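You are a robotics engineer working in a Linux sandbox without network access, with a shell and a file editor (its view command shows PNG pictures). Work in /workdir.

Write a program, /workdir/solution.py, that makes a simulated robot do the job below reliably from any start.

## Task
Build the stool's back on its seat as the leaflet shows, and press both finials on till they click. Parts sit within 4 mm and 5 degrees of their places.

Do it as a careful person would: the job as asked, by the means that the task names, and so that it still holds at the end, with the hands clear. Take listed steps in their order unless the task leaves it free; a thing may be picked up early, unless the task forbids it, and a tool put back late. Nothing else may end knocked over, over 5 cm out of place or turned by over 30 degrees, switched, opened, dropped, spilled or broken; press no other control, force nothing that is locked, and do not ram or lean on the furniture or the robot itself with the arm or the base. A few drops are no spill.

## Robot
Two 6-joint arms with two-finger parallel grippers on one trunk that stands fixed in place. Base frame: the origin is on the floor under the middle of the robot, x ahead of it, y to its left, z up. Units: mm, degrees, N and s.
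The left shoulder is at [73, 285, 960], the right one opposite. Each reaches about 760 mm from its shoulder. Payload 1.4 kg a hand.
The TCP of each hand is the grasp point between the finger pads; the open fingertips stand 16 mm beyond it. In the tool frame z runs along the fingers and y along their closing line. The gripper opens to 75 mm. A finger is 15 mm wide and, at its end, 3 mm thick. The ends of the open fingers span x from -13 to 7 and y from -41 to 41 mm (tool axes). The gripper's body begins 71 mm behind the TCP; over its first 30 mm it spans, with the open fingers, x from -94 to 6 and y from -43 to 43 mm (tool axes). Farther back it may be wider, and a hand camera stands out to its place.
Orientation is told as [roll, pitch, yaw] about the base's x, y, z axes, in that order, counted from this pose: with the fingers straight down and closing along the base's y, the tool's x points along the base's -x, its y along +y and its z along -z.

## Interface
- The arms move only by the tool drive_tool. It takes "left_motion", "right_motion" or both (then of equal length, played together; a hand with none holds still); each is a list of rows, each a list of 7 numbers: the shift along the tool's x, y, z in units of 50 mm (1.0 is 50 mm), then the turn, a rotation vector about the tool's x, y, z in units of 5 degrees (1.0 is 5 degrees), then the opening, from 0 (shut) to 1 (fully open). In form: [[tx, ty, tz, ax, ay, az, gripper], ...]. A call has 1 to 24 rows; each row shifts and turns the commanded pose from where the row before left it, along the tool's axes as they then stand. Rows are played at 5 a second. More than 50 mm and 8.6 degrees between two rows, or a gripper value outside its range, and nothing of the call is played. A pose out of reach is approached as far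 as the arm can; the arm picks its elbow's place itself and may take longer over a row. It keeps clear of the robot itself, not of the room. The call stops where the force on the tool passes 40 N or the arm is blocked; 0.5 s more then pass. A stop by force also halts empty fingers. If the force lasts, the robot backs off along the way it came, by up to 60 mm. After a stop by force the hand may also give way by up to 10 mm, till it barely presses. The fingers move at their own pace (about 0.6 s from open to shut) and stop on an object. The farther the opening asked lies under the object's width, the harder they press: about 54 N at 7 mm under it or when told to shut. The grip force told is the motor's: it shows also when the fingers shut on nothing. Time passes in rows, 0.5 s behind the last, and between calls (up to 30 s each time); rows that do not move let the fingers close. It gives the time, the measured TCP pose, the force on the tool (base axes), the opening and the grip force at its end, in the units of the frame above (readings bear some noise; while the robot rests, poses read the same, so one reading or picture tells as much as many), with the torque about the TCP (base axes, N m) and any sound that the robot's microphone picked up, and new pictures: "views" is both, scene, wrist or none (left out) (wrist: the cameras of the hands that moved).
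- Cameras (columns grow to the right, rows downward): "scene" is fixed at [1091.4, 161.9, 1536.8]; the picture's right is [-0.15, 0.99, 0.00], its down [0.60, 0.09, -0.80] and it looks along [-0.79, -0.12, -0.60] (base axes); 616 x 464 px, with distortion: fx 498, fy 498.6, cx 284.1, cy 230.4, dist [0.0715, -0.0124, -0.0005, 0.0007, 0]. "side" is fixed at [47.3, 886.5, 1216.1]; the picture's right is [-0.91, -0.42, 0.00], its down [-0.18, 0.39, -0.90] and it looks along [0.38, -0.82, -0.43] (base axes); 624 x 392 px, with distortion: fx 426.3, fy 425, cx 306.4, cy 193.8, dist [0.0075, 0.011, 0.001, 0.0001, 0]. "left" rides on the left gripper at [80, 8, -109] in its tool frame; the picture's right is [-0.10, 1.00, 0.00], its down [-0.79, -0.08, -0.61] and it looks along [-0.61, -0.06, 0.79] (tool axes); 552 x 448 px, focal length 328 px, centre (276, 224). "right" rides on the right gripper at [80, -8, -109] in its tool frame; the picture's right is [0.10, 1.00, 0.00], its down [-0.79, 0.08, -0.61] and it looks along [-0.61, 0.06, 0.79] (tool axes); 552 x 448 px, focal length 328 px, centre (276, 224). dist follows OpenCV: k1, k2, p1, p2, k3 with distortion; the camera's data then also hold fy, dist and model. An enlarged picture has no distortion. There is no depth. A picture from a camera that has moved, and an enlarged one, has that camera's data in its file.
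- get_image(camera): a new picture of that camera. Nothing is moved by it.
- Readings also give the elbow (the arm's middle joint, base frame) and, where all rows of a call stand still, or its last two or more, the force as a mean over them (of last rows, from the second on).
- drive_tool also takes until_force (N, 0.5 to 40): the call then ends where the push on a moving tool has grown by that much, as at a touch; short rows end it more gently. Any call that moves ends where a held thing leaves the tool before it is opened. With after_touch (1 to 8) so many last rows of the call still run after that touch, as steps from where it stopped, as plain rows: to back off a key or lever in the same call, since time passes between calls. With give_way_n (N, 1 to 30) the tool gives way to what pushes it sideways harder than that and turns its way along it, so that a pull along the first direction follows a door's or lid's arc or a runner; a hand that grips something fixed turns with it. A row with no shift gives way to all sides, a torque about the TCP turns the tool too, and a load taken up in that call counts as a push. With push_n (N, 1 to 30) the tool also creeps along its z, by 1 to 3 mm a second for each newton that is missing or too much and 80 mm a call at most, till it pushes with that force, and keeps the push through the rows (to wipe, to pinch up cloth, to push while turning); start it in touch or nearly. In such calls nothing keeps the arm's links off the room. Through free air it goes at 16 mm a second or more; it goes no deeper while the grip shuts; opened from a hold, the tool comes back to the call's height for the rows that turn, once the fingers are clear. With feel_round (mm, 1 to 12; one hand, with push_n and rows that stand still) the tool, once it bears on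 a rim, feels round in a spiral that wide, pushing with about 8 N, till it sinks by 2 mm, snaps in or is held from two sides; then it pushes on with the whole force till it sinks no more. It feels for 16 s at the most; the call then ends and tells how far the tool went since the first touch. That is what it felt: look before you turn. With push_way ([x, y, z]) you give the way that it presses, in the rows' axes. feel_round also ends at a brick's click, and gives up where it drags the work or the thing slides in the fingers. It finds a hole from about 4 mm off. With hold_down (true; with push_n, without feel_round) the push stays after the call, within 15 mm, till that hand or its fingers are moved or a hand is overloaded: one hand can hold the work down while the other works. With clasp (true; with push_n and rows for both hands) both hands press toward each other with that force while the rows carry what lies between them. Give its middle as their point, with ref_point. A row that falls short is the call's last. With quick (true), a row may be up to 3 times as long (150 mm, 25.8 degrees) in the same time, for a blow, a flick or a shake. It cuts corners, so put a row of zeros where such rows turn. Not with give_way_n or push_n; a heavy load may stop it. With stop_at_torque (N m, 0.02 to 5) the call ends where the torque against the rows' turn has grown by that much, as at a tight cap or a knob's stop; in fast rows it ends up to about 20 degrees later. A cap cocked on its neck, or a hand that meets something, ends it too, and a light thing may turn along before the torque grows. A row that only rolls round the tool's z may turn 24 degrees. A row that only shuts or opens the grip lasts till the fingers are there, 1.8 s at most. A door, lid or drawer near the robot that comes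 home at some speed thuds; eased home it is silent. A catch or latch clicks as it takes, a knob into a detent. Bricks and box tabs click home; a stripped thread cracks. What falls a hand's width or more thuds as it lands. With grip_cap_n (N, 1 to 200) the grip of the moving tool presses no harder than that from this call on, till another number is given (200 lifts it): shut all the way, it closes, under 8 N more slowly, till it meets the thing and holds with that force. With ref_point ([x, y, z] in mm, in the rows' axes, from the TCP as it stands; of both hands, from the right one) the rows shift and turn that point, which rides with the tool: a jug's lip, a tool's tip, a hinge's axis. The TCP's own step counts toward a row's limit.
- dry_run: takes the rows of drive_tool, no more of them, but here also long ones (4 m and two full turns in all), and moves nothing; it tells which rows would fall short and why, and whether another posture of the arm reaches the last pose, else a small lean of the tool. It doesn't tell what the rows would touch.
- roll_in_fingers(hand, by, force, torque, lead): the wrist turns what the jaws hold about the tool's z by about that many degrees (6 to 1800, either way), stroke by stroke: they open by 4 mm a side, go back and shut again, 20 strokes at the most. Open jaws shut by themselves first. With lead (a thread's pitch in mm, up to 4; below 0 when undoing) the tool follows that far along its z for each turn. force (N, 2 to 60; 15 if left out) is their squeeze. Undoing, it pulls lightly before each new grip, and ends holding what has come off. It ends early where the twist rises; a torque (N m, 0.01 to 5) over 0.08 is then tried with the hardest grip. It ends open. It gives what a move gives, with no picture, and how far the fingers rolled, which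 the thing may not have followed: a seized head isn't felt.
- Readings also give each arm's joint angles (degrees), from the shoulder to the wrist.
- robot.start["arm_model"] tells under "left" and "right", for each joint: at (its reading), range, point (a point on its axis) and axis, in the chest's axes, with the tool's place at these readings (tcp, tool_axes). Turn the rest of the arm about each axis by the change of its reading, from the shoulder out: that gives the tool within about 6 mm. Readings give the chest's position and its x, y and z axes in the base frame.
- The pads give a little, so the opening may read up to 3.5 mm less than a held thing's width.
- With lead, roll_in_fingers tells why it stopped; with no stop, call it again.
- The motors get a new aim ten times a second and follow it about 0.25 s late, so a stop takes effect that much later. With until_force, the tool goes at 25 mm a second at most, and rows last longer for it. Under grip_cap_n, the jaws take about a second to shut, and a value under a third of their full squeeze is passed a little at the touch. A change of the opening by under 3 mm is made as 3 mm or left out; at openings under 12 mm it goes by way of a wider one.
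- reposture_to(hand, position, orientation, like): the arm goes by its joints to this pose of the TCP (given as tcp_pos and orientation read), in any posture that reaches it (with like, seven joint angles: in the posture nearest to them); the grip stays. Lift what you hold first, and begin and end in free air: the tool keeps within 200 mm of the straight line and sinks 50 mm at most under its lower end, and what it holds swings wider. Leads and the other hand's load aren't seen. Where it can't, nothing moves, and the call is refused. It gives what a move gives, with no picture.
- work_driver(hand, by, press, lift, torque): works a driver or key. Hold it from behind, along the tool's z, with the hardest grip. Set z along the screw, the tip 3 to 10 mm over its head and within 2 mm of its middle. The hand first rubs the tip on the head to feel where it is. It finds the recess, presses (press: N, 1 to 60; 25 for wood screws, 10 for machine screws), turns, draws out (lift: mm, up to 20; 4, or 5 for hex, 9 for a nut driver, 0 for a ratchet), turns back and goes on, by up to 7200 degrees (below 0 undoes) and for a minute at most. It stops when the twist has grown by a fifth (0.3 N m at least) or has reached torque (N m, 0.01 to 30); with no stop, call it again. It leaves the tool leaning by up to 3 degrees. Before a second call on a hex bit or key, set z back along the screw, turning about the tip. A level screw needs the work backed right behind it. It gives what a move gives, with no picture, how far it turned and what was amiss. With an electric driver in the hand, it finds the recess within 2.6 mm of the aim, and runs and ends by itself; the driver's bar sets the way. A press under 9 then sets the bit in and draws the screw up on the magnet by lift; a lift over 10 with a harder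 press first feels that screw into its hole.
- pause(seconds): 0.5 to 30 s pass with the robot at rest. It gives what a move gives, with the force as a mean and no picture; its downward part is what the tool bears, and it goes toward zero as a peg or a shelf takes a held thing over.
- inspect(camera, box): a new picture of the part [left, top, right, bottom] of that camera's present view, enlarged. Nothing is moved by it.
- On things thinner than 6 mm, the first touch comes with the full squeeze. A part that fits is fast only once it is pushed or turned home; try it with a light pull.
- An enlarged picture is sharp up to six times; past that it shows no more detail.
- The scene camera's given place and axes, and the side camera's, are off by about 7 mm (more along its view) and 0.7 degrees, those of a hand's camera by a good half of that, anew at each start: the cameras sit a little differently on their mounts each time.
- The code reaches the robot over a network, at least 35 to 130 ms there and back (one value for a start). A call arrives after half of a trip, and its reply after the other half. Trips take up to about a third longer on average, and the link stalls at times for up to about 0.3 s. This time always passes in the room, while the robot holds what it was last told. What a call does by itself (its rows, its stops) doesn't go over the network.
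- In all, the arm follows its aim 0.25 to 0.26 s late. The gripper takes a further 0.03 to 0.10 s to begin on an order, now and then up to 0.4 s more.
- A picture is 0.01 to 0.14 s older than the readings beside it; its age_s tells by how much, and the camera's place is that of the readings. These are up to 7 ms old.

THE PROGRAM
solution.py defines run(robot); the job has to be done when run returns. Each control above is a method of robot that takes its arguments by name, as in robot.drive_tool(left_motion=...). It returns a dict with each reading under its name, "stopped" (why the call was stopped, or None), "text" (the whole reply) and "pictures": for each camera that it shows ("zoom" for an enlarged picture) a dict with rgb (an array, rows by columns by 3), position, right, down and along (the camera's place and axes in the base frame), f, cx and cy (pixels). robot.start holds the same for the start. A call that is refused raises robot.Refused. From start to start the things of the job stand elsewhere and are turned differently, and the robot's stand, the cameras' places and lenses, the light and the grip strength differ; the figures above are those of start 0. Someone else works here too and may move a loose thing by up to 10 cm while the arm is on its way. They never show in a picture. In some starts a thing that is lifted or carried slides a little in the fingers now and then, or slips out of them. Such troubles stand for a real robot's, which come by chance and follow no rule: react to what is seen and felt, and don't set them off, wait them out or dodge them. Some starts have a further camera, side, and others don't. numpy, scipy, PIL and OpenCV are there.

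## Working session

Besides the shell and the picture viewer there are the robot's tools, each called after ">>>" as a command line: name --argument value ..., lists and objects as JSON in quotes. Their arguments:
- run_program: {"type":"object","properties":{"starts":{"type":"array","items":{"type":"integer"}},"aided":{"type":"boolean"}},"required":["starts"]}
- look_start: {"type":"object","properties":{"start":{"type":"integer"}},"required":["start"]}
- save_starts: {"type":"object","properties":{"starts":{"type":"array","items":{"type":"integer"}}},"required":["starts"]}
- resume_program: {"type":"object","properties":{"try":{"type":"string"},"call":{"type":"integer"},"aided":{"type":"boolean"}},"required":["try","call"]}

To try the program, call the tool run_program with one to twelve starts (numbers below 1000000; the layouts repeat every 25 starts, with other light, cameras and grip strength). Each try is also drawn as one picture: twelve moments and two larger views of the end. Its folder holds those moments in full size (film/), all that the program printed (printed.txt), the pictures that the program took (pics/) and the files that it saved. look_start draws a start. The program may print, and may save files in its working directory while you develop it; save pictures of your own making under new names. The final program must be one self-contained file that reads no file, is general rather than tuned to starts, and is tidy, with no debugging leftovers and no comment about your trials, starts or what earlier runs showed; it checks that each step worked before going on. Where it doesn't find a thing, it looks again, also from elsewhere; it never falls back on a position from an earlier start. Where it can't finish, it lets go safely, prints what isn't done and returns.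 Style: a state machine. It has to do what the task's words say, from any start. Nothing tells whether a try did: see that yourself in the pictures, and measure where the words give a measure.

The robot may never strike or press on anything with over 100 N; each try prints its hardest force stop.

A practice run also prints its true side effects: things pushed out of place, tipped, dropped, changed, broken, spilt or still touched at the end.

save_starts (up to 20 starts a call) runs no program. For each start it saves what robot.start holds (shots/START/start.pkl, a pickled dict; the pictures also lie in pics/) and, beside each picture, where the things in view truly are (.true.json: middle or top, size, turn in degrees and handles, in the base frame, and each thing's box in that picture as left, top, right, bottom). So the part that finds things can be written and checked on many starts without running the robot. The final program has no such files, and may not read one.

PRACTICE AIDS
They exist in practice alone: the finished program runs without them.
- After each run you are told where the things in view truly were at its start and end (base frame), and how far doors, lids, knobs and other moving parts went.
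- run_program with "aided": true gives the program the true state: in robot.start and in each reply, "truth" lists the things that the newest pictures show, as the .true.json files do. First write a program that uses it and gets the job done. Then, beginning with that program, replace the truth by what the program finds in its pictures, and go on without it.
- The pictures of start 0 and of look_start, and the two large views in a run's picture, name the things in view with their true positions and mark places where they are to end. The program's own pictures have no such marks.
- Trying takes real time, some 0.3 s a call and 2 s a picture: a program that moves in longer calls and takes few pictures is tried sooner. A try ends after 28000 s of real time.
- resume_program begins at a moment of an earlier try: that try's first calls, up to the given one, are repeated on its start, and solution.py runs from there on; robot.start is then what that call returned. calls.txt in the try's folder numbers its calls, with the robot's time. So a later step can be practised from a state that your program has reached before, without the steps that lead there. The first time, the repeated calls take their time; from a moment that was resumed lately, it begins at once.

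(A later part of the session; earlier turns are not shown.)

```bash
cd /workdir; cat src/f_job.py
```

```text
# ----------------------------------------------------------------------------------- state machine

SEARCH_SPOTS = [(x, y) for x in (-100, 70, 230) for y in (-450, -220, 0, 330) if x < 200 or y < 100]
SEARCH_TURNS = (0, 35, -35, 15)
SEARCH_ROUND = len(SEARCH_SPOTS) + 1
ASIDE = (0, 20, -20)  # after a setback, the next look is from another side
CLICK = "snap"


class Job:
    """Each state is a method that returns the next state; a Trouble leads to recover."""

    def __init__(self, robot):
        self.bench = Bench(robot)
        self.space, self.planner = self.bench.space, Planner(self.bench.space)
        self.views, self.loose, self.placed = [], [], {}
        self.piece_count, self.rack_places, self.early = 0, [], []
        self.piece = self.move = self.in_hand = self.target = None
        self.lost_at, self.searches = ARC_MIDDLE, Counter()
        self.setbacks, self.anchor = 0, self.find_seat  # the anchor is the state at which work begins anew

    def run(self, state):
        while state is not None:
            try:
                state = state()
            except (Trouble, self.bench.robot.Refused) as trouble:
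                print(trouble)
                self.setbacks += 1
                state = self.recover if self.setbacks < 12 else self.give_up

    # ---- what is known

    @property
    def open_goals(self):
        """The goals that may be worked on now: the next one, or both finials."""
        goals = [goal for goal in GOALS if goal not in self.placed]
        return goals if goals and goals[0].part is FINIAL else goals[:1]

    @property
    def missing(self):
        """The kind of part to search for, if any: one that is needed now, or that was not searched for yet."""
        known = Counter(piece.part for piece in self.loose)
        for part, count in Counter(goal.part for goal in GOALS if goal not in self.placed).items():
            needed = part is self.open_goals[0].part and not known[part]
            if known[part] < count and (needed or self.searches[part] < SEARCH_ROUND):
                return part
        return None

    def note(self, piece, pose):
        piece.pose = pose
        self.space.things[piece.name] = moved_balls(pose, piece.part.balls)

    def add(self, part, pose):
        self.piece_count += 1
        piece = Piece(f"{part.name} no. {self.piece_count}", part, pose)
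        self.loose.append(piece)
        self.note(piece, pose)
        return piece

    def forget(self, piece):
        self.loose.remove(piece)
        self.space.things.pop(piece.name, None)
        if not piece.guessed:
            self.lost_at, self.searches[piece.part] = at(piece.pose, piece.part.middle), 0

    def book(self, piece, goal):
        self.space.things.pop(piece.name, None)
        piece.name = goal.name
        self.note(piece, goal.pose)
        self.loose.remove(piece)
        self.placed[goal], self.setbacks = piece, 0

    def is_new(self, part, pose, ignore=None):
        """Whether no known piece is in this place."""
        others = [balls for name, balls in self.space.things.items() if name != ignore]
        return np.median(ball_distance(apply(pose, part.balls[:, :3]), others)) > 4

    # ---- states: getting to know the bench

    def find_seat(self):
        self.views, self.anchor = [self.bench.find_seat()], self.learn
        return self.learn

    def learn(self):
        for arm in self.bench.arms:
            if not arm.learnt:
                self.bench.park(self.bench.other(arm))
                self.views += self.bench.learn_arm(arm)
        self.anchor = self.survey
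        return self.survey

    def survey(self):
        for part, pose in self.bench.survey(self.views):
            self.add(part, pose).fresh = True
            self.rack_places.append(pose)
        for part, count, views in ((RAIL, 1, self.views[-7:]), (FINIAL, 2, self.views)):
            for pose, _ in find_lying(part, views, *WORK_AREA):
                if count and self.is_new(part, pose):
                    self.add(part, pose)
                    count -= 1
        del self.space.boxes["unseen left"], self.space.boxes["unseen right"]
        self.views, self.anchor = [], self.choose
        self.early = [piece for piece in self.loose if piece.part is FINIAL and self.planner.gets_shut_in(piece)]
        return self.choose

    def choose(self):
        """Picks the next piece and its move."""
        if not self.open_goals:
            return self.finish
        if self.missing:
            return self.search
        self.early = [piece for piece in self.early if piece in self.loose]
        goals = FINIAL_GOALS if self.early else self.open_goals
        pieces = self.early[:1] or [piece for piece in self.loose if piece.part is goals[0].part]
        pieces = [piece for piece in pieces if not piece.racked][:1] or pieces
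        fresh = [piece for piece in pieces if piece.fresh]
        if not fresh:
            self.piece = pieces[0]
            return self.look
        if goals[0].part is not FINIAL and goals[0].holds(fresh[0].pose):
            self.book(fresh[0], goals[0])
            return self.choose
        self.move = self.planner.plan(fresh, goals)
        if self.move is None:
            self.early = []
            for piece in pieces:
                piece.fresh = False
            self.loose.append(self.loose.pop(self.loose.index(pieces[0])))
            raise Trouble(f"no way was found to move a {goals[0].part.name}")
        self.piece = self.move.piece
        return self.take

    def look(self):
        """Looks closely at a loose piece, which may have been moved."""
        piece, part = self.piece, self.piece.part
        middle, points = at(piece.pose, part.middle), apply(piece.pose, part.balls[:, :3] + 6 * UP)
        elevation, distance, turn = {FINIAL: (58, 250, 30), RAIL: (58, 420, 20)}.get(part, (52, 330, 25))
        turns = np.add([-turn, turn], ASIDE[self.setbacks % 3])
        views = [self.bench.look_down(middle, turn, elevation, distance, see=points, ignore=[piece.name])
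                 for turn in turns]
        views = [view for view in views if view]
        pose, quality = settle(part, views, piece.pose) if views else (piece.pose, 0)
        if quality < CERTAIN:
            others = [pair for pair in find_lying(part, views, middle[:2] - 170, middle[:2] + 170)
                      if self.is_new(part, pair[0], piece.name)]
            pose, quality = max([(pose, quality)] + others, key=lambda pair: pair[1])
        if quality < SURE:
            self.forget(piece)
            if piece.guessed:
                return self.choose
            raise Trouble(f"the {part.name} is not where it was")
        piece.fresh, piece.guessed = norm(at(pose, part.middle) - middle) < 45, False
        self.note(piece, pose)
        return self.choose

    def search(self):
        """Looks over the bench for a missing piece, place by place, and from another side each time."""
        part = self.missing
        rounds, number = divmod(self.searches[part], SEARCH_ROUND)
        if rounds == len(SEARCH_TURNS):
            print(f"a {part.name} was not found")
            return self.give_up
        self.searches[part] += 1
        spots = [self.lost_at[:2]] + sorted(SEARCH_SPOTS, key=lambda spot: norm(spot - self.lost_at[:2]))
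        view = self.bench.look_down(np.r_[spots[number], TABLE], SEARCH_TURNS[rounds], 62, 430)
        found = find_lying(part, [view], *WORK_AREA) if view else []
        if view and part in (SPINDLE, POST):
            upright = self.rack_places + [goal.pose for goal in PEG_GOALS]
            found += [settle(part, [view], pose, 10) for pose in upright
                      if self.is_new(part, pose) and share_shown(part, view, pose) > 0.5]
        found = [pair for pair in found if pair[1] > (SURE + CERTAIN) / 2 and self.is_new(part, pair[0])]
        if not found:
            return self.choose
        self.piece = self.add(part, max(found, key=lambda pair: pair[1])[0])
        self.piece.guessed = True
        return self.look

    # ---- the piece in the hand

    def hold(self, in_hand):
        self.in_hand, arm, part = in_hand, self.move.arm, self.piece.part
        arm.load = np.zeros((0, 4)) if in_hand is None else moved_balls(in_hand, part.balls)
        arm.weight = 0.0 if in_hand is None else part.weight

    @property
    def held_pose(self):
        return self.move.arm.pose_at(self.move.arm.joints) @ self.in_hand

    @property
    def height(self):
        """How far the held piece is above its target."""
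        return (at(self.held_pose, self.piece.part.middle) - at(self.target, self.piece.part.middle))[2]

    def hand_for(self, rise):
        """The hand's pose that holds the piece at this height over its target."""
        return frame(rise * UP) @ self.target @ inverse(self.in_hand)

    def carry(self, poses, rise):
        """Takes the held piece to rise above the first of these poses at which the hand can put it down."""
        arm = self.move.arm
        for pose in poses:
            cost, hand = self.planner.rate(arm, self.piece, [pose], inverse(self.in_hand)[None], rise)
            if np.isfinite(cost[0, 0]):
                self.target = hand[0, 0] @ self.in_hand
                return self.bench.travel(arm, self.hand_for(rise))
        raise Trouble(f"the {self.piece.part.name} cannot be put there as it is held")

    def stops(self):
        """Poses in which to put the held piece down: as planned, as it rests best, and tilted as it is held."""
        part = self.piece.part
        as_held = frame(axes=self.held_pose[:3, :3]) @ frame(-part.middle)
        balls = moved_balls(as_held, part.balls)
        poses = [] if self.move.stop is None else [self.move.stop]
        for lying in (part.lying, frame((balls[:, 3] - balls[:, 2]).max() * UP) @ as_held):
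            stops, costs = self.planner.stops(self.piece, lying)
            poses += list(stops[np.argsort(costs)])
        return poses

    def measure(self, doubt):
        """Finds how the held piece sits in the hand; it may have slid."""
        arm, part = self.move.arm, self.piece.part
        if arm.empty:
            raise Trouble(f"the {part.name} has slipped out")
        views, about = self.both_views(self.held_pose), frame(place(arm.pose)) @ spun(bearing(arm.pose[:3, 1]) - 90)
        spread = np.array([1.5, 1.2, 1.5, 0.5, 3 if part is FINIAL else 1, 0 if part.turned else 0.6])
        pose, quality = fit(part.leading, views, self.held_pose, spread * [doubt, 1, doubt, 1.5, doubt, 1.5], about)
        if quality < (SURE + CERTAIN) / 2 or doubt > 1:
            slid = fit(part.leading, views, self.held_pose, spread * [6, 1.5, 6, 3, 8, 3], about, 28)
            pose, quality = slid if slid[1] > quality + 0.03 else (pose, quality)
        if quality < (SURE if part is FINIAL else PLAIN):
            raise Trouble(f"the held {part.name} is not seen")
        self.hold(inverse(arm.pose_at(arm.joints)) @ pose)
        joints = arm.solve(self.hand_for(0))
        if room(joints) < 2 or self.space.clearance(arm, joints, ignore=["left", "right"], laden=False) < -2:
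            self.move.failures += 2
            raise Trouble(f"the {part.name} has turned in the fingers")

    def let_go(self):
        arm, piece = self.move.arm, self.piece
        arm.grip(piece.part.width + SPARE)
        self.hold(None)
        self.note(piece, self.target)
        arm.back_off()

    def last_look(self):
        """Where the hand's camera sees the piece; pegs in the rack are first placed by all of them together."""
        piece, part, pose = self.piece, self.piece.part, self.piece.pose
        group = [each for each in self.loose if each.racked] if piece.racked else [piece]
        view = self.bench.picture(self.move.arm, ignore=[each.name for each in group])
        spread = {FINIAL: [5, 5, 1.5, 0, 0, 0], RAIL: [5, 5, 1.5, 0.4, 0.4, 1.5]}.get(part, [5, 5, 1.5, 0.5, 0.5, 2.5])
        if piece.racked:
            about = frame(at(pose, part.middle))
            pose = fit(joined(group), [view], np.eye(4), [6, 6, 2.5, 0.3, 0.3, 0.7], about)[0] @ pose
            spread = [0.8, 0.8, 0.3, 0.4, 0.4, 0]
        pose, quality = fit(part, [view], pose, spread)
        if quality < (PLAIN if piece.racked else SURE):
            raise Trouble(f"the {part.name} is not seen in front of the hand")
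        return pose

    def post_observer(self):
        """Sets the other hand's camera where it sees the piece meet its mate from the side."""
        arm, goal = self.move.arm, self.move.goal
        observer, marks = self.bench.other(arm), apply(goal.pose, goal.marks) + goal.entry * UP
        middle, observer.opening = marks.mean(0), FULL_OPENING
        behind = bearing(place(arm.pose @ arm.lens()) - middle)
        azimuth = min(behind + 75, behind - 75, key=lambda side: abs(wrap(side - bearing(observer.foot - middle))))
        azimuth += ASIDE[self.move.failures % 3]
        see = (marks[:, None] + np.outer([1, 8, 20, 35], UP)).reshape(-1, 3)
        wishes = [(middle + 40 * heading(0), bearing(observer.foot - middle), 28, 430)] if goal is RAIL_GOAL else []
        wishes += [(middle + 25 * UP, azimuth, 22, 290), (middle + 25 * UP, bearing(observer.foot - middle), 30, 330)]
        ahead = arm.solve(np.array([self.hand_for(0), self.hand_for(0) @ frame([0, 0, -BACK_OFF])]))
        arm.ahead = ahead[room(ahead) > 0]
        try:
            if not any(self.bench.go_look(observer, *wish, above=13, see=see) for wish in wishes):
                raise Trouble("the other camera finds no place to watch from")
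        finally:
            arm.ahead = ahead[:0]

    def both_views(self, pose):
        """Views of the piece near this pose by both hands, each tied to what the piece is to meet."""
        arm, piece, goal, ties = self.move.arm, self.piece, self.move.goal, self.move.ties
        marks, balls = apply(goal.pose, goal.marks) + goal.entry * UP, moved_balls(pose, piece.part.balls)
        around = np.vstack([marks - (60 if goal.mates else 20) * UP, balls[:, :3]])
        views = [self.bench.picture(arm, ignore=[piece.name]),
                 self.bench.picture(self.bench.other(arm), around, ignore=[piece.name])]
        if goal.mates:
            for view in views:
                tie_to_mates(view, goal.mates, frame(marks.mean(0)), balls)
            return views
        for view in views:
            if ties:
                view.jitter, view.correction = ties[view.arm]
            else:
                register(view, [each.hole for each in PEG_GOALS if each not in self.placed], least=1)
            if self.in_hand is not None:
                tie_to_hole(view, goal.hole)
        if not ties:  # the hole may not be in the hand's own view yet
            tie_in_height(*views, piece.part.leading, pose)
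        ties.update({view.arm: (view.jitter, view.correction) for view in views})
        return views

    # ---- states: moving a piece

    def take(self):
        piece, part, arm, hand = self.piece, self.piece.part, self.move.arm, self.move.hand
        arm.opening, piece.fresh = part.width + SPARE, False
        arm.shunned.append(hand)
        self.bench.travel(arm, hand @ frame([0, 0, -BACK_OFF]))
        hand = self.last_look() @ inverse(piece.pose) @ hand
        arm.glide_to(hand @ frame([0, 0, -12]), 16)
        arm.approach(hand, -12 * hand[:3, 2], 1.8, slack=0 if part is FINIAL else 0.7)
        if norm(place(arm.pose) - place(hand)) > (4.5 if part is FINIAL else 9):
            raise Trouble(f"the hand does not get to the {part.name}")
        for force, least, most in part.closings:
            arm.grip(0, force)
            if not least < arm.width < most:
                raise Trouble(f"the {part.name} was not gripped")
        off = inverse(arm.pose_at(arm.joints)) @ hand
        self.hold(frame(place(off) * [1, 0, 1], turn_of(off) * [0, 1, 0]) @ inverse(self.move.grasp))
        del self.space.things[piece.name], arm.shunned[-1]
        for _ in range(4):
            arm.rise(LIFT)
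            if self.space.gap(moved_balls(self.held_pose, part.balls)) > 5:
                break
        return self.line_up if self.move.stop is None else self.set_down

    def set_down(self):
        """Puts the piece down at a stop, to take it anew."""
        arm, piece = self.move.arm, self.piece
        self.carry(self.stops(), 30)
        for rise in (4, 1, -2):
            arm.glide_to(self.hand_for(rise), 6, grip_cap_n=6 if piece.part.turned else FULL_GRIP)
            if self.height > rise + 1.5:
                break
        arm.shift(0.5 * UP, 4)  # a strained arm would spring aside when the fingers open
        self.let_go()
        self.early = [other for other in self.early if other is not piece]
        self.loose.insert(0, self.loose.pop(self.loose.index(piece)))
        return self.choose

    def line_up(self):
        """Brings the piece over its place and lines it up with both cameras."""
        arm, goal = self.move.arm, self.move.goal
        self.carry([goal.pose], goal.entry + 25)
        self.post_observer()
        self.move.ties.clear()
        self.measure(2.5)
        for attempt in range(8):
            marks = apply(self.in_hand, goal.marks)
            arm.approach(self.hand_for(goal.entry + 6), 18 * UP, 0.75 * goal.tolerance, marks, slack=0.7)
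            if self.height > goal.entry + 15:
                break
            self.measure(1)
            misses = apply(self.held_pose, goal.marks) - apply(goal.pose, goal.marks)
            if (norm(misses[:, :2]).max() < goal.tolerance * (1 + attempt / 5) and self.height > goal.entry
                    and lean(self.held_pose) < (6 if goal.part is FINIAL else 2)):
                return self.lower
        raise Trouble(f"the {goal.name} cannot be lined up")

    def lower(self):
        """Lowers the piece into its place; the hand stays high or goes aside if it has missed."""
        arm, goal = self.move.arm, self.move.goal
        for _ in range(2):
            arm.sink(self.hand_for(0), 1.5, grip_cap_n=goal.part.light_grip)
            depth, aside = goal.entry - self.height, norm((place(arm.pose) - place(self.hand_for(0)))[:2])
            if depth > max(0.35 * goal.entry, goal.entry - 14) and aside < 0.45 * depth:
                return self.press if goal.part is FINIAL else self.check
            if depth < 0.4 * goal.entry:
                break
            arm.glide_to(self.hand_for(self.height), 4)  # it has caught half-way
        arm.grip(0)
        arm.glide_to(self.hand_for(goal.entry + 25), 6)
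        raise Trouble(f"the {goal.name} does not go in")

    def press(self):
        """Pushes the finial down, harder and harder, till it clicks."""
        arm = self.move.arm
        rest, arm.heard = arm.joints, ""
        with suppress(Trouble):
            for force in range(10, 35, 4):
                if CLICK not in arm.heard:
                    arm.lean_on(rest, force)
        with suppress(Trouble):
            arm.lean_on(rest, 0)
        if CLICK not in arm.heard:
            raise Trouble("the finial does not click")
        self.book(self.piece, self.move.goal)
        self.let_go()
        return self.choose

    def check(self):
        """Lets go and makes sure that the piece sits in its place."""
        piece, goal = self.piece, self.move.goal
        self.let_go()
        spread = [1.5, 1.5, 5, 1.5, 1.5, 0 if piece.part.turned else 0.7]
        about = frame(at(goal.pose, goal.marks.mean(0)))
        pose, quality = fit(piece.part, self.both_views(self.target), self.target, spread, about)
        if quality < PLAIN or not goal.holds(pose):
            self.note(piece, pose)
            raise Trouble(f"the {goal.name} does not sit right")
        self.book(piece, goal)
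        return self.choose

    # ---- states: setbacks and the end

    def recover(self):
        """Brings the hands into free air.

        A held piece gets two more tries, then it is put down; a lost one is searched for.
        """
        reply = self.bench.robot.pause(seconds=1.0)
        for arm in self.bench.arms:
            arm.read(reply)
            arm.relax()
        if self.in_hand is not None and self.move.arm.empty:
            self.piece.pose = self.held_pose
            self.forget(self.piece)
            self.hold(None)
        if self.in_hand is not None:
            self.move.failures += 1
            self.move.arm.grip(0)
            if self.space.clearance(self.move.arm, self.move.arm.joints) < 15:
                with suppress(Trouble):
                    self.move.arm.rise(LIFT)
            return self.line_up if self.move.stop is None and self.move.failures < 3 else self.set_down
        for arm in self.bench.arms:
            if self.space.clearance(arm, arm.joints) < 15 or arm.opening == 0:
                arm.grip(max(arm.opening, min(arm.width + SPARE, FULL_OPENING)))
                with suppress(Trouble):
                    arm.back_off()
        return self.anchor

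    def give_up(self):
        print("not done:", ", ".join(goal.name for goal in GOALS if goal not in self.placed))
        if self.in_hand is not None:
            with suppress(Trouble, self.bench.robot.Refused):
                self.set_down()
        if self.in_hand is not None:
            self.target = self.held_pose
            with suppress(Trouble, self.bench.robot.Refused):
                balls = moved_balls(self.target, self.piece.part.balls)
                self.move.arm.shift((self.space.ground(balls[:, :3]) + balls[:, 3] - balls[:, 2]).max() * UP, 6)
            with suppress(Trouble, self.bench.robot.Refused):
                self.let_go()
        return self.finish

    def finish(self):
        for arm in self.bench.arms:
            with suppress(Trouble, self.bench.robot.Refused):
                self.bench.park(arm)
        return None


def run(robot):
    job = Job(robot)
    job.run(job.find_seat)
```

```bash
cd /workdir; cat src/d_bench.py; cat src/b_see.py
```

```text
# ------------------------------------------------------------------------------------------- bench

ARC_MIDDLE = np.array([95.0, 0, 0])
PARKED = np.array([-12.0, -12, 100, 62, 90, 0])
FIXTURES = {
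    "table": box([-600, -1200, TABLE - 100], [900, 1200, TABLE]),
    "seat": box([-146, -161, TABLE], [30, 161, 0], 25),
    "seat's round": box([-161, -161, TABLE], [161, 161, 0], 161),
    "seat's left stop": box([-101, 165, TABLE], [-27, 191, -12]),
    "seat's right stop": box([-101, -191, TABLE], [-27, -165, -12]),
    "leaflet": box([212, 110, TABLE], [500, 560, 240]),
}


class Bench:
    """The two arms, their cameras and what is known to stand round them."""

    def __init__(self, robot):
        self.robot = robot
        self.arms = self.left, self.right = Arm(robot, "left"), Arm(robot, "right")
        self.space = Space(self.arms)
        self.space.boxes["unseen"] = box([-600, -1200, TABLE - 100], [900, 1200, 165])

    def other(self, arm):
        return self.right if arm is self.left else self.left

    def nearest_first(self, point):
        return sorted(self.arms, key=lambda arm: norm(arm.foot - point))

    def picture(self, arm, around=None, ignore=()):
        """A new view; with around, enlarged to show those points."""
        if around is None:
            picture = self.robot.get_image(camera=arm.name)["pictures"][arm.name]
        else:
            pixels = rays(arm.pose @ arm.lens(), around) * FOCAL + PICTURE / 2
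            size = PICTURE * np.clip(((np.ptp(pixels, axis=0) + 50) / PICTURE).max(), 0.25, 1)
            low = np.clip((pixels.min(0) + pixels.max(0) - size) / 2, 0, PICTURE - size)
            edges = [int(edge) for edge in (*low, *low + size)]
            picture = self.robot.inspect(camera=arm.name, box=edges)["pictures"]["zoom"]
        return View(arm, picture, self.space, ignore)

    def park(self, arm):
        if abs(arm.joints - PARKED).max() > 5:
            arm.sweep(self.space.route(arm, PARKED))

    def travel(self, arm, pose):
        """Takes the hand to a pose; the other arm makes way first where it has to."""
        goal, other = arm.solve(pose), self.other(arm)
        if room(goal) < 1:
            raise Trouble(f"the {arm.name} arm cannot reach the place")
        balls = arm.balls(np.linspace(arm.joints, goal, 12)[4:])
        if (ball_distance(balls[..., :3], [other.balls(other.joints)], 100.0) - balls[..., 3]).min() < 45:
            self.park(other)
        try:
            waypoints = self.space.route(arm, goal)
        except Trouble:
            self.park(other)
            waypoints = self.space.route(arm, goal)
        arm.sweep(waypoints)

    def go_look(self, arm, target, azimuth, elevation, distance, roll=0.0, above=16.0, see=None, ignore=()):
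        """Brings the camera near the wanted place, where it is free and sees the points see; False if it cannot."""
        changes = CHANCE.normal(size=(400, 5)) * np.linspace(0, 1.8, 400)[:, None]
        wanted = np.array([azimuth, elevation, distance, roll, above])
        azimuth, elevation, distance, roll, above = (wanted + changes * [14, 7, 0.12 * distance, 12, 2.0]).T
        elevation = np.radians(np.minimum(elevation, 86))[:, None]
        eyes = target + distance[:, None] * (np.cos(elevation) * heading(azimuth) + np.sin(elevation) * UP)
        joints = arm.solve(eye_pose(eyes, target, roll, above) @ inverse(arm.lens()))
        good = np.flatnonzero((room(joints) > 7) & (joints[:, 2] > 32))  # a stretched arm is unsteady
        good = good[self.space.clearance(arm, joints[good]) > 25][:150]
        costs = (changes[good] ** 2).sum(1)
        if see is not None and len(good):
            costs -= 60 * self.space.in_sight(eyes[good], see, [self.other(arm).screen()], ignore).mean(1)
        for goal in joints[good[np.argsort(costs)][:3]]:
            try:
                waypoints = self.space.route(arm, goal)
            except Trouble:
                continue
            arm.sweep(waypoints)
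            return True
        return False

    def look_down(self, target, turn=0.0, elevation=60, distance=330, **options):
        """A view of a point by the nearer arm that can take one, from that arm's side turned by turn; or None."""
        for arm, scale in product(self.nearest_first(target), (1, 1.35)):
            other = self.other(arm)
            if norm((place(other.pose) - target)[:2]) < 260:
                self.park(other)
            arm.opening, azimuth = FULL_OPENING, bearing(arm.foot - target) + arm.side * turn
            if self.go_look(arm, target, azimuth, elevation, scale * distance, **options):
                return self.picture(arm, ignore=options.get("ignore", ()))
        return None

    def find_seat(self):
        """Finds the arc of holes and makes it the frame of all places."""
        arm = self.left
        for target in [(70, 0, 0), (70, 140, 0), (70, -140, 0), (200, 0, 0), (-30, 0, 0)]:
            if not self.go_look(arm, np.array(target, float), 170, 53, 420):
                continue
            view = self.picture(arm)
            arc = find_arc(view)
            if arc is None:
                continue
            for each in self.arms:
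                each.expected[SHIFT] = at(inverse(arc), SHOULDERS[each.name] - FIRST_LOOK)
                each.expected[0] = -each.side * turn_of(arc)[2]
                each.spread[0], each.spread[SHIFT] = 5, 35
                each.error, each.doubt = each.expected.copy(), np.diag(each.spread ** 2)
            if register(view, least=6):
                self.space.boxes = dict(FIXTURES)
                self.space.boxes["unseen left"] = box([-200, 230, TABLE], [900, 1200, 120])
                self.space.boxes["unseen right"] = box([-200, -1200, TABLE], [900, -215, 175])
                return view
            for each in self.arms:
                each.error[SHIFT], each.error[0] = SHOULDERS[each.name] - FIRST_LOOK, 0
        raise Trouble("the seat's holes were not found")

    def learn_arm(self, arm):
        """Looks at the holes from several sides, to learn the arm's errors and the camera's place and tint."""
        home, views = bearing(arm.foot - ARC_MIDDLE), []
        for azimuth, elevation, distance, roll in [
                (0, 55, 380, 0), (-28, 45, 330, 25), (25, 40, 330, -25), (0, 55, 290, 35), (-8, 22, 260, 0),
                (-35, 30, 270, -20), (15, 50, 300, 0), (-15, 35, 300, 10), (0, 45, 350, -15)]:
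            if len(views) < 5 and self.go_look(arm, ARC_MIDDLE, home + arm.side * azimuth, elevation, distance, roll):
                view = self.picture(arm)
                views += [view] if register(view, least=5) else []
        if len(views) < 4:
            raise Trouble(f"the {arm.name} arm's errors could not be learnt")
        arm.white, close_views = table_white(views), []
        for azimuth in (0, 20, -20, 35):
            if self.go_look(arm, np.zeros(3), home + azimuth, 48, 250, above=6):
                close_views.append(self.picture(arm))
                shift = find_fingertips(close_views)
                if shift is not None:
                    arm.expected[LENS_SHIFT], arm.spread[LENS_SHIFT] = shift, [0.7, 0.4, 0.9]
                    calibrate(arm, 3)
                    register(close_views[-1])
                    arm.learnt = True
                    return views + close_views
        raise Trouble(f"the {arm.name} fingertips were not found")

    def survey(self, views):
        """Maps the rack and adds to the views; returns the pegs in the rack as part and pose."""
        for x, y, elevation in [(20, 350, 58), (-110, -340, 74), (40, -340, 60), (220, -300, 54)]:
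            views += filter(None, [self.look_down(np.array([x, y, TABLE]), 0, elevation, 450, above=19)])
        middle, rack_views = np.r_[np.mean(find_rack(views), 0), 40], []
        for turn in (-15, 35, -52):
            rack_views += filter(None, [self.look_down(middle, turn, 50, 400, above=17)])
        if len(rack_views) < 2:
            raise Trouble("the rack could not be looked at")
        views += rack_views
        low, high = find_rack(views)
        self.space.boxes["rack"] = box([*low, TABLE], [*high, RACK_TOP])
        pegs = find_pegs(rack_views, low - 10, high + 10)
        feet = np.array([place(pose)[:2] for _, pose in pegs])
        if len(pegs) > 5:  # they tell the rack's place better than its outline does
            self.space.boxes["rack"] = box([*feet.min(0) - RACK_RIM, TABLE], [*feet.max(0) + RACK_RIM, RACK_TOP])
        return pegs


# ---------------------------------------------------------------------------------------- pictures

HOLE_ANGLES = (np.arange(8) - 3.5) * 19.571
HOLES = 132.0 * heading(HOLE_ANGLES)
HOLE_RADII = np.array([9.0] + [6.3] * 6 + [9.0])
BORES, CHAMFER = np.array([8.3] + [6.3] * 6 + [8.3]), 0.9
HOLE_SHADOWS = HOLES - 0.6 * UP   # the dark disc of a hole lies a little under its rim
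FOCAL, PICTURE = 328.5, np.array([552, 448])
HUES = {"pale": (32, 62, 80, 88), "glossy": (32, 62, 95, 110),  # hues at which a tint's likeness rises and fades
        "brown": (22, 31, 52, 64), "red": (-20, -10, 25, 32)}


def eye_pose(eye, target, roll, above):
    """A hand camera's pose that shows the target in the part of the picture that the fingers leave free."""
    along = unit(target - eye)
    right = unit(np.cross(UP, along))
    axes = np.stack([right, np.cross(along, right), along], -1)
    return frame(eye, axes=axes) @ spun(roll) @ frame(turn=np.multiply.outer(above, [-1, 0, 0]))


def rays(camera, points):
    """Where points lie in a camera's view, as tangents."""
    local = (points - place(camera)[..., None, :]) @ camera[..., :3, :3]
    return local[..., :2] / np.maximum(local[..., 2:], 1.0)


def hue_and_strength(rgb):
    logs = np.log(rgb + 4)
    a, b = logs[..., 0] - logs[..., 1], logs[..., 1] - logs[..., 2]
    return np.degrees(np.arctan2(b, a)), np.hypot(a, b)


class View:
    """A picture of a hand camera, with the readings at which it was taken."""

    def __init__(self, arm, picture, space, ignore=()):
        self.arm, self.play, self.space, self.ignore = arm, arm.play, space, ignore
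        self.screens = [each.screen() for each in space.arms]
        self.joints = arm.joints_at(picture_pose(picture) @ inverse(arm.mount))
        if np.isnan(self.joints).any():
            self.joints = arm.joints
        self.rgb = np.asarray(picture["rgb"])
        self.focal, self.centre = picture["f"], np.array([picture["cx"], picture["cy"]]) - 0.5
        self.jitter, self.correction = np.zeros(len(ERROR_SPREAD)), np.eye(4)

    @property
    def camera(self):
        tool = self.arm.pose_at(self.joints, self.play, self.arm.error + self.jitter)
        return self.correction @ tool @ self.arm.lens()

    def pixels(self, points):
        return rays(self.camera, points) * self.focal + self.centre

    def frames(self, points):
        pixels = self.pixels(points)
        return ((pixels > 2) & (pixels < np.subtract(self.rgb.shape[1::-1], 3))).all(-1)

    def shows(self, points):
        return self.frames(points) & self.space.in_sight(place(self.camera), points, self.screens, self.ignore)

    def sample(self, image, pixels):
        count = pixels.size // 2
        grid = np.zeros((count // 512 + 1, 512, 2), np.float32)
        grid.reshape(-1, 2)[:count] = pixels.reshape(-1, 2)
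        values = cv2.remap(image, grid, None, cv2.INTER_LINEAR, borderMode=cv2.BORDER_CONSTANT)
        return values.reshape((-1,) + image.shape[2:])[:count].reshape(pixels.shape[:-1] + image.shape[2:])

    @lru_cache(maxsize=4)
    def layer(self, tint):
        """The picture's colours, and as a fourth channel how well they fit wood or paint of this tint."""
        rgb = cv2.GaussianBlur(self.rgb.astype(np.float32), (0, 0), 0.7) / self.arm.white.astype(np.float32)
        hues, strength = hue_and_strength(rgb)
        hues = np.where(self.rgb[..., 0] > 248, np.minimum(hues, 72), hues)
        if tint == "glossy":  # the camera washes out what is bright
            strength *= np.interp(rgb[..., 0], [130, 200], [1, 2.5])
        likeness = np.interp(hues, HUES[tint], [0, 1, 1, 0]) * np.interp(strength, [0.17, 0.28], [0, 1])
        likeness *= np.interp(rgb[..., 0] - rgb[..., 2], [8, 18], [0, 1])
        if tint == "glossy":
            likeness = np.maximum(likeness, np.interp(rgb[..., 1], [185, 205], [0, 1]))
        return np.dstack([rgb, likeness]).astype(np.float32)

    def plan(self, image, low, high, height, step):
        """A level plane as the picture shows it, and the points of that plane."""
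        x, y = np.meshgrid(np.arange(low[0], high[0], step), np.arange(low[1], high[1], step), indexing="ij")
        points = np.stack([x, y, np.full(x.shape, height)], -1)
        return self.sample(image, self.pixels(points)), points

    def dark_discs(self, low, high, step=0.5):
        """Points of the seat's plane at which a round hole shows."""
        red = self.rgb[..., 0].astype(np.float32)
        red = cv2.GaussianBlur(red, (0, 0), 0.5 * max(1, self.focal / FOCAL))
        plan, points = self.plan(red + 1, low, high, HOLE_SHADOWS[0, 2], step)
        found = []
        for radius in np.unique(HOLE_RADII):
            half = int((radius + 3.5) / step)
            distance = np.hypot(*np.mgrid[-half:half + 1, -half:half + 1]) * step
            disc = np.clip((distance - radius) / 1.5 + 0.5, 0, 1).astype(np.float32)
            match = cv2.matchTemplate(plan, disc, cv2.TM_CCOEFF_NORMED)
            for i, j in np.argwhere((match > 0.8) & (match == cv2.dilate(match, np.ones((9, 9)))))[:200]:
                patch, peak = plan[i:i + 2 * half + 1, j:j + 2 * half + 1], match[i - 1:i + 2, j - 1:j + 2]
                rim = patch[disc == 1]
                if peak.size < 9 or patch.min() < 0.5 or patch[disc == 0].mean() > 0.62 * rim.mean() or rim.mean() < 25:
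                    continue
                slope = np.array([peak[2, 1] - peak[0, 1], peak[1, 2] - peak[1, 0], 0]) / 2
                bend = 2 * peak[1, 1] - np.array([peak[2, 1] + peak[0, 1], peak[1, 2] + peak[1, 0], 0]) + 1e-6
                found.append((peak[1, 1], points[i + half, j + half] + step * slope / bend))
        discs = []
        for _, point in sorted(found, key=lambda pair: -pair[0]):
            discs += [point] if all(norm(point - other) > 10 for other in discs) else []
        return np.array(discs).reshape(-1, 3)


class Cutout:
    """A square of a view round a point, across the line of sight, in which shapes are matched.

    The shapes are up to half steps wide to each side, and are shifted by up to reach steps.
    """

    def __init__(self, view, middle, half, reach, step):
        self.middle, self.half, self.step = middle, half, step
        self.axes, self.distance = eye_pose(place(view.camera), middle, 0, 0)[:3, :3], norm(middle - place(view.camera))
        grid = np.stack(np.meshgrid(*[np.arange(-half - reach, half + reach + 1)] * 2), -1)
        self.points = middle + step * grid @ self.axes[:, :2].T
        self.shifts = self.points[half:-half, half:-half] - middle
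        self.red, _, _, self.likeness = cv2.split(view.sample(view.layer("glossy"), view.pixels(self.points)))

    def shape(self, *offsets):
        """The filled outline of points that lie at these offsets from the middle."""
        rim = np.vstack(offsets) @ self.axes
        rim = rim[:, :2] / (1 + rim[:, 2:] / self.distance) / self.step + self.half
        blank = np.zeros((2 * self.half + 1,) * 2, np.uint8)
        hull = cv2.convexHull((16 * rim).astype(np.int32))
        return cv2.fillConvexPoly(blank, hull, 255, cv2.LINE_AA, 4) / np.float32(255)


def under(mask, image):
    """The sum of the image under the mask, for each shift of the mask."""
    return cv2.matchTemplate(image.astype(np.float32), mask.astype(np.float32), cv2.TM_CCORR)


# ------------------------------------------------------------------------------------- calibration

class Sighting:
    """The holes that one view showed; it outlives the picture."""

    def __init__(self, view):
        self.joints, self.play = view.joints, view.play
        self.holes, self.seen = np.arange(8), np.zeros((8, 2))
        self.noise = 0.25 / view.focal + 0.12 / norm(HOLES - place(view.camera))

    def linear(self, arm):
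        """The holes' predicted rays, their slopes by the arm's errors, and their own scatter."""
        errors = arm.error + np.vstack([np.zeros(len(arm.error)), 0.01 * np.eye(len(arm.error))])
        cameras = arm.pose_at(self.joints, self.play, errors) @ arm.lens(errors)
        predicted = rays(cameras, HOLE_SHADOWS[self.holes]).reshape(len(errors), -1)
        slopes = (predicted[1:] - predicted[0]).T / 0.01
        scatter = slopes * VIEW_SPREAD ** 2 @ slopes.T + np.diag(np.repeat(self.noise[self.holes], 2) ** 2)
        return predicted[0], slopes, scatter


def match_holes(predicted, covariance, seen):
    """Pairs holes with seen discs so that as many as possible agree with one another."""
    best = 0, {}
    for seed in [(hole, disc) for hole in range(len(predicted) // 2) for disc in range(len(seen))]:
        mean, spread, pairs, worth = predicted, covariance, {}, 0
        while len(pairs) < len(predicted) // 2:
            blocks = np.array([spread[k:k + 2, k:k + 2] for k in range(0, len(mean), 2)]) + 1e-12 * np.eye(2)
            misses = seen - mean.reshape(-1, 1, 2)
            costs = np.einsum("hdi,hij,hdj->hd", misses, np.linalg.inv(blocks), misses)
            costs[list(pairs)], costs[:, list(pairs.values())] = np.inf, np.inf
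            doubt = costs + np.linalg.slogdet(blocks)[1][:, None]
            hole, disc = np.unravel_index(np.where(costs < 16, doubt, np.inf).argmin(), costs.shape) if pairs else seed
            if not costs[hole, disc] < 16:
                break
            gain = spread[:, 2 * hole:2 * hole + 2] @ np.linalg.inv(blocks[hole])
            mean, spread = mean + gain @ misses[hole, disc], spread - gain @ spread[2 * hole:2 * hole + 2]
            pairs[hole], worth = disc, worth + 17 - costs[hole, disc]
        best = max(best, (worth, pairs), key=lambda pair: pair[0])
    return best[1]


def calibrate(arm, rounds=2):
    """Fits the arm's errors to all of its sightings."""
    for _ in range(rounds):
        knowledge, pull = np.diag(arm.spread ** -2.0), (arm.expected - arm.error) / arm.spread ** 2
        for sighting in arm.sightings:
            predicted, slopes, scatter = sighting.linear(arm)
            weighted = np.linalg.solve(scatter, slopes).T
            knowledge, pull = knowledge + weighted @ slopes, pull + weighted @ (sighting.seen.ravel() - predicted)
        arm.doubt = np.linalg.inv(knowledge)
        arm.error = arm.error + arm.doubt @ pull


def register(view, holes=range(8), least=2):
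    """Ties a view to the open holes that it shows, and returns their numbers."""
    arm, sighting = view.arm, Sighting(view)
    reach = 25 if len(arm.sightings) > 2 else 90
    seen = rays(view.camera, view.dark_discs(HOLES.min(0) - reach, HOLES.max(0) + reach))
    sighting.holes = np.array(holes, int)
    if min(len(seen), len(sighting.holes)) < least:
        return []
    predicted, slopes, scatter = sighting.linear(arm)
    rough = 3 if arm.sightings else 30
    pairs = match_holes(predicted, 2 * slopes @ arm.doubt @ slopes.T + rough * scatter, seen)
    if len(pairs) < least:
        return []
    sighting.holes, sighting.seen = sighting.holes[list(pairs)], seen[list(pairs.values())]
    arm.sightings.append(sighting)
    calibrate(arm, 1 if len(arm.sightings) > 5 else 3)
    predicted, slopes, scatter = sighting.linear(arm)
    view.jitter = VIEW_SPREAD ** 2 * (slopes.T @ np.linalg.solve(scatter, sighting.seen.ravel() - predicted))
    return list(sighting.holes)


def tie_to_hole(view, hole):
    """Corrects a view by one hole, whose far side a peg may hide, if it shows that hole."""
    cut, bore = Cutout(view, HOLES[hole], 44, 28, 0.25), BORES[hole]
    shown = view.frames(cut.points)
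    if shown.mean() < 0.33:
        return
    black, wood = np.percentile(cut.red[shown], [0.7, 30])
    dark = np.clip((0.35 * wood + 0.65 * black - cut.red) / (0.3 * (wood - black) + 1) + 0.5, 0, 1) * shown
    disc = cut.shape(ring(0, bore + CHAMFER)) * cut.shape(ring(-CHAMFER, bore))
    near_side = disc * (1 - cut.shape(ring(2, bore + CHAMFER), ring(30, bore + CHAMFER)))
    match = under(disc / disc.sum(), dark) - under(near_side / near_side.sum(), shown - dark) / 2
    match -= 0.002 * norm(cut.shifts) ** 2
    if match.max() > 0.25 and black < 0.5 * wood:
        view.correction = frame(-cut.shifts[match > match.max() - 0.02].mean(0)) @ view.correction


def find_arc(view):
    """The shift and turn of the arc of holes in a view whose frame is still a guess, or None."""
    discs = view.dark_discs((-260, -380), (420, 380), step=1.0)
    best = 0, None
    for yaw in range(-40, 41, 4):
        pattern = apply(spun(yaw), HOLES)
        for shift in (discs[:, None] - pattern).reshape(-1, 3):
            misses = norm((pattern + shift)[:, None] - discs).min(1)
            best = max(best, (np.exp(-(misses / 20) ** 2).sum() - abs(yaw) / 60, frame(shift) @ spun(yaw)),
                       key=lambda pair: pair[0])
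    return best[1] if best[0] > 5.5 else None


def find_fingertips(views):
    """The camera's shift on the tool, from views of the open fingertips in front of the seat; or None."""
    arm = views[0].arm
    warmth = np.max([view.rgb / arm.white @ [1, 0, -1] for view in views], 0).astype(np.float32)
    warmth = cv2.GaussianBlur(warmth, (0, 0), 0.6)
    tips = FINGERTIP + np.outer([-1, 1], [0, arm.width / 2 + 1.5, 0])
    sights = []
    for left, top in (rays(arm.mount, tips) * FOCAL + views[0].centre - [28, 32]).astype(int):
        patch = cv2.resize(warmth[top:top + 64, left:left + 56], None, fx=4, fy=4, interpolation=cv2.INTER_CUBIC)
        dark = patch < (np.median(patch[:40]) + np.percentile(patch[150:], 12)) / 2
        count, labels = cv2.connectedComponents(dark.astype(np.uint8))
        finger = dark & (labels == np.bincount(labels[-1][dark[-1]], minlength=count).argmax())
        row = finger.any(1).argmax()
        if not 0 < row < 215 or not 11 < finger[row + 40].sum() / 4 < 21:
            return None
        pixel = [left + (np.nonzero(finger[row + 4:row + 16])[1].mean() + 0.5) / 4 - 0.5, top + row / 4 - 0.5]
        sights.append(arm.mount[:3, :3] @ np.r_[(pixel - views[0].centre) / FOCAL, 1])
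    sights = np.array(sights)
    depths, misfit = np.linalg.lstsq(np.c_[-sights[0], sights[1]], tips[1] - tips[0], rcond=None)[:2]
    return (tips - sights * depths[:, None]).mean(0) - place(arm.mount) if misfit[0] < 6 else None


def table_white(views):
    """The colour of the grey table top beside the seat, scaled to a mean of one."""
    band = np.vstack([ring(TABLE, radius, range(-100, 101, 3)) for radius in (195, 215, 235)])
    colours = np.vstack([view.sample(view.rgb, view.pixels(band)) for view in views]).astype(float)
    colours = colours[(colours.min(1) > 50) & (colours.max(1) < 250) & (hue_and_strength(colours)[1] < 0.38)]
    return np.median(colours / colours.mean(1, keepdims=True), 0) if len(colours) > 20 else np.ones(3)
```

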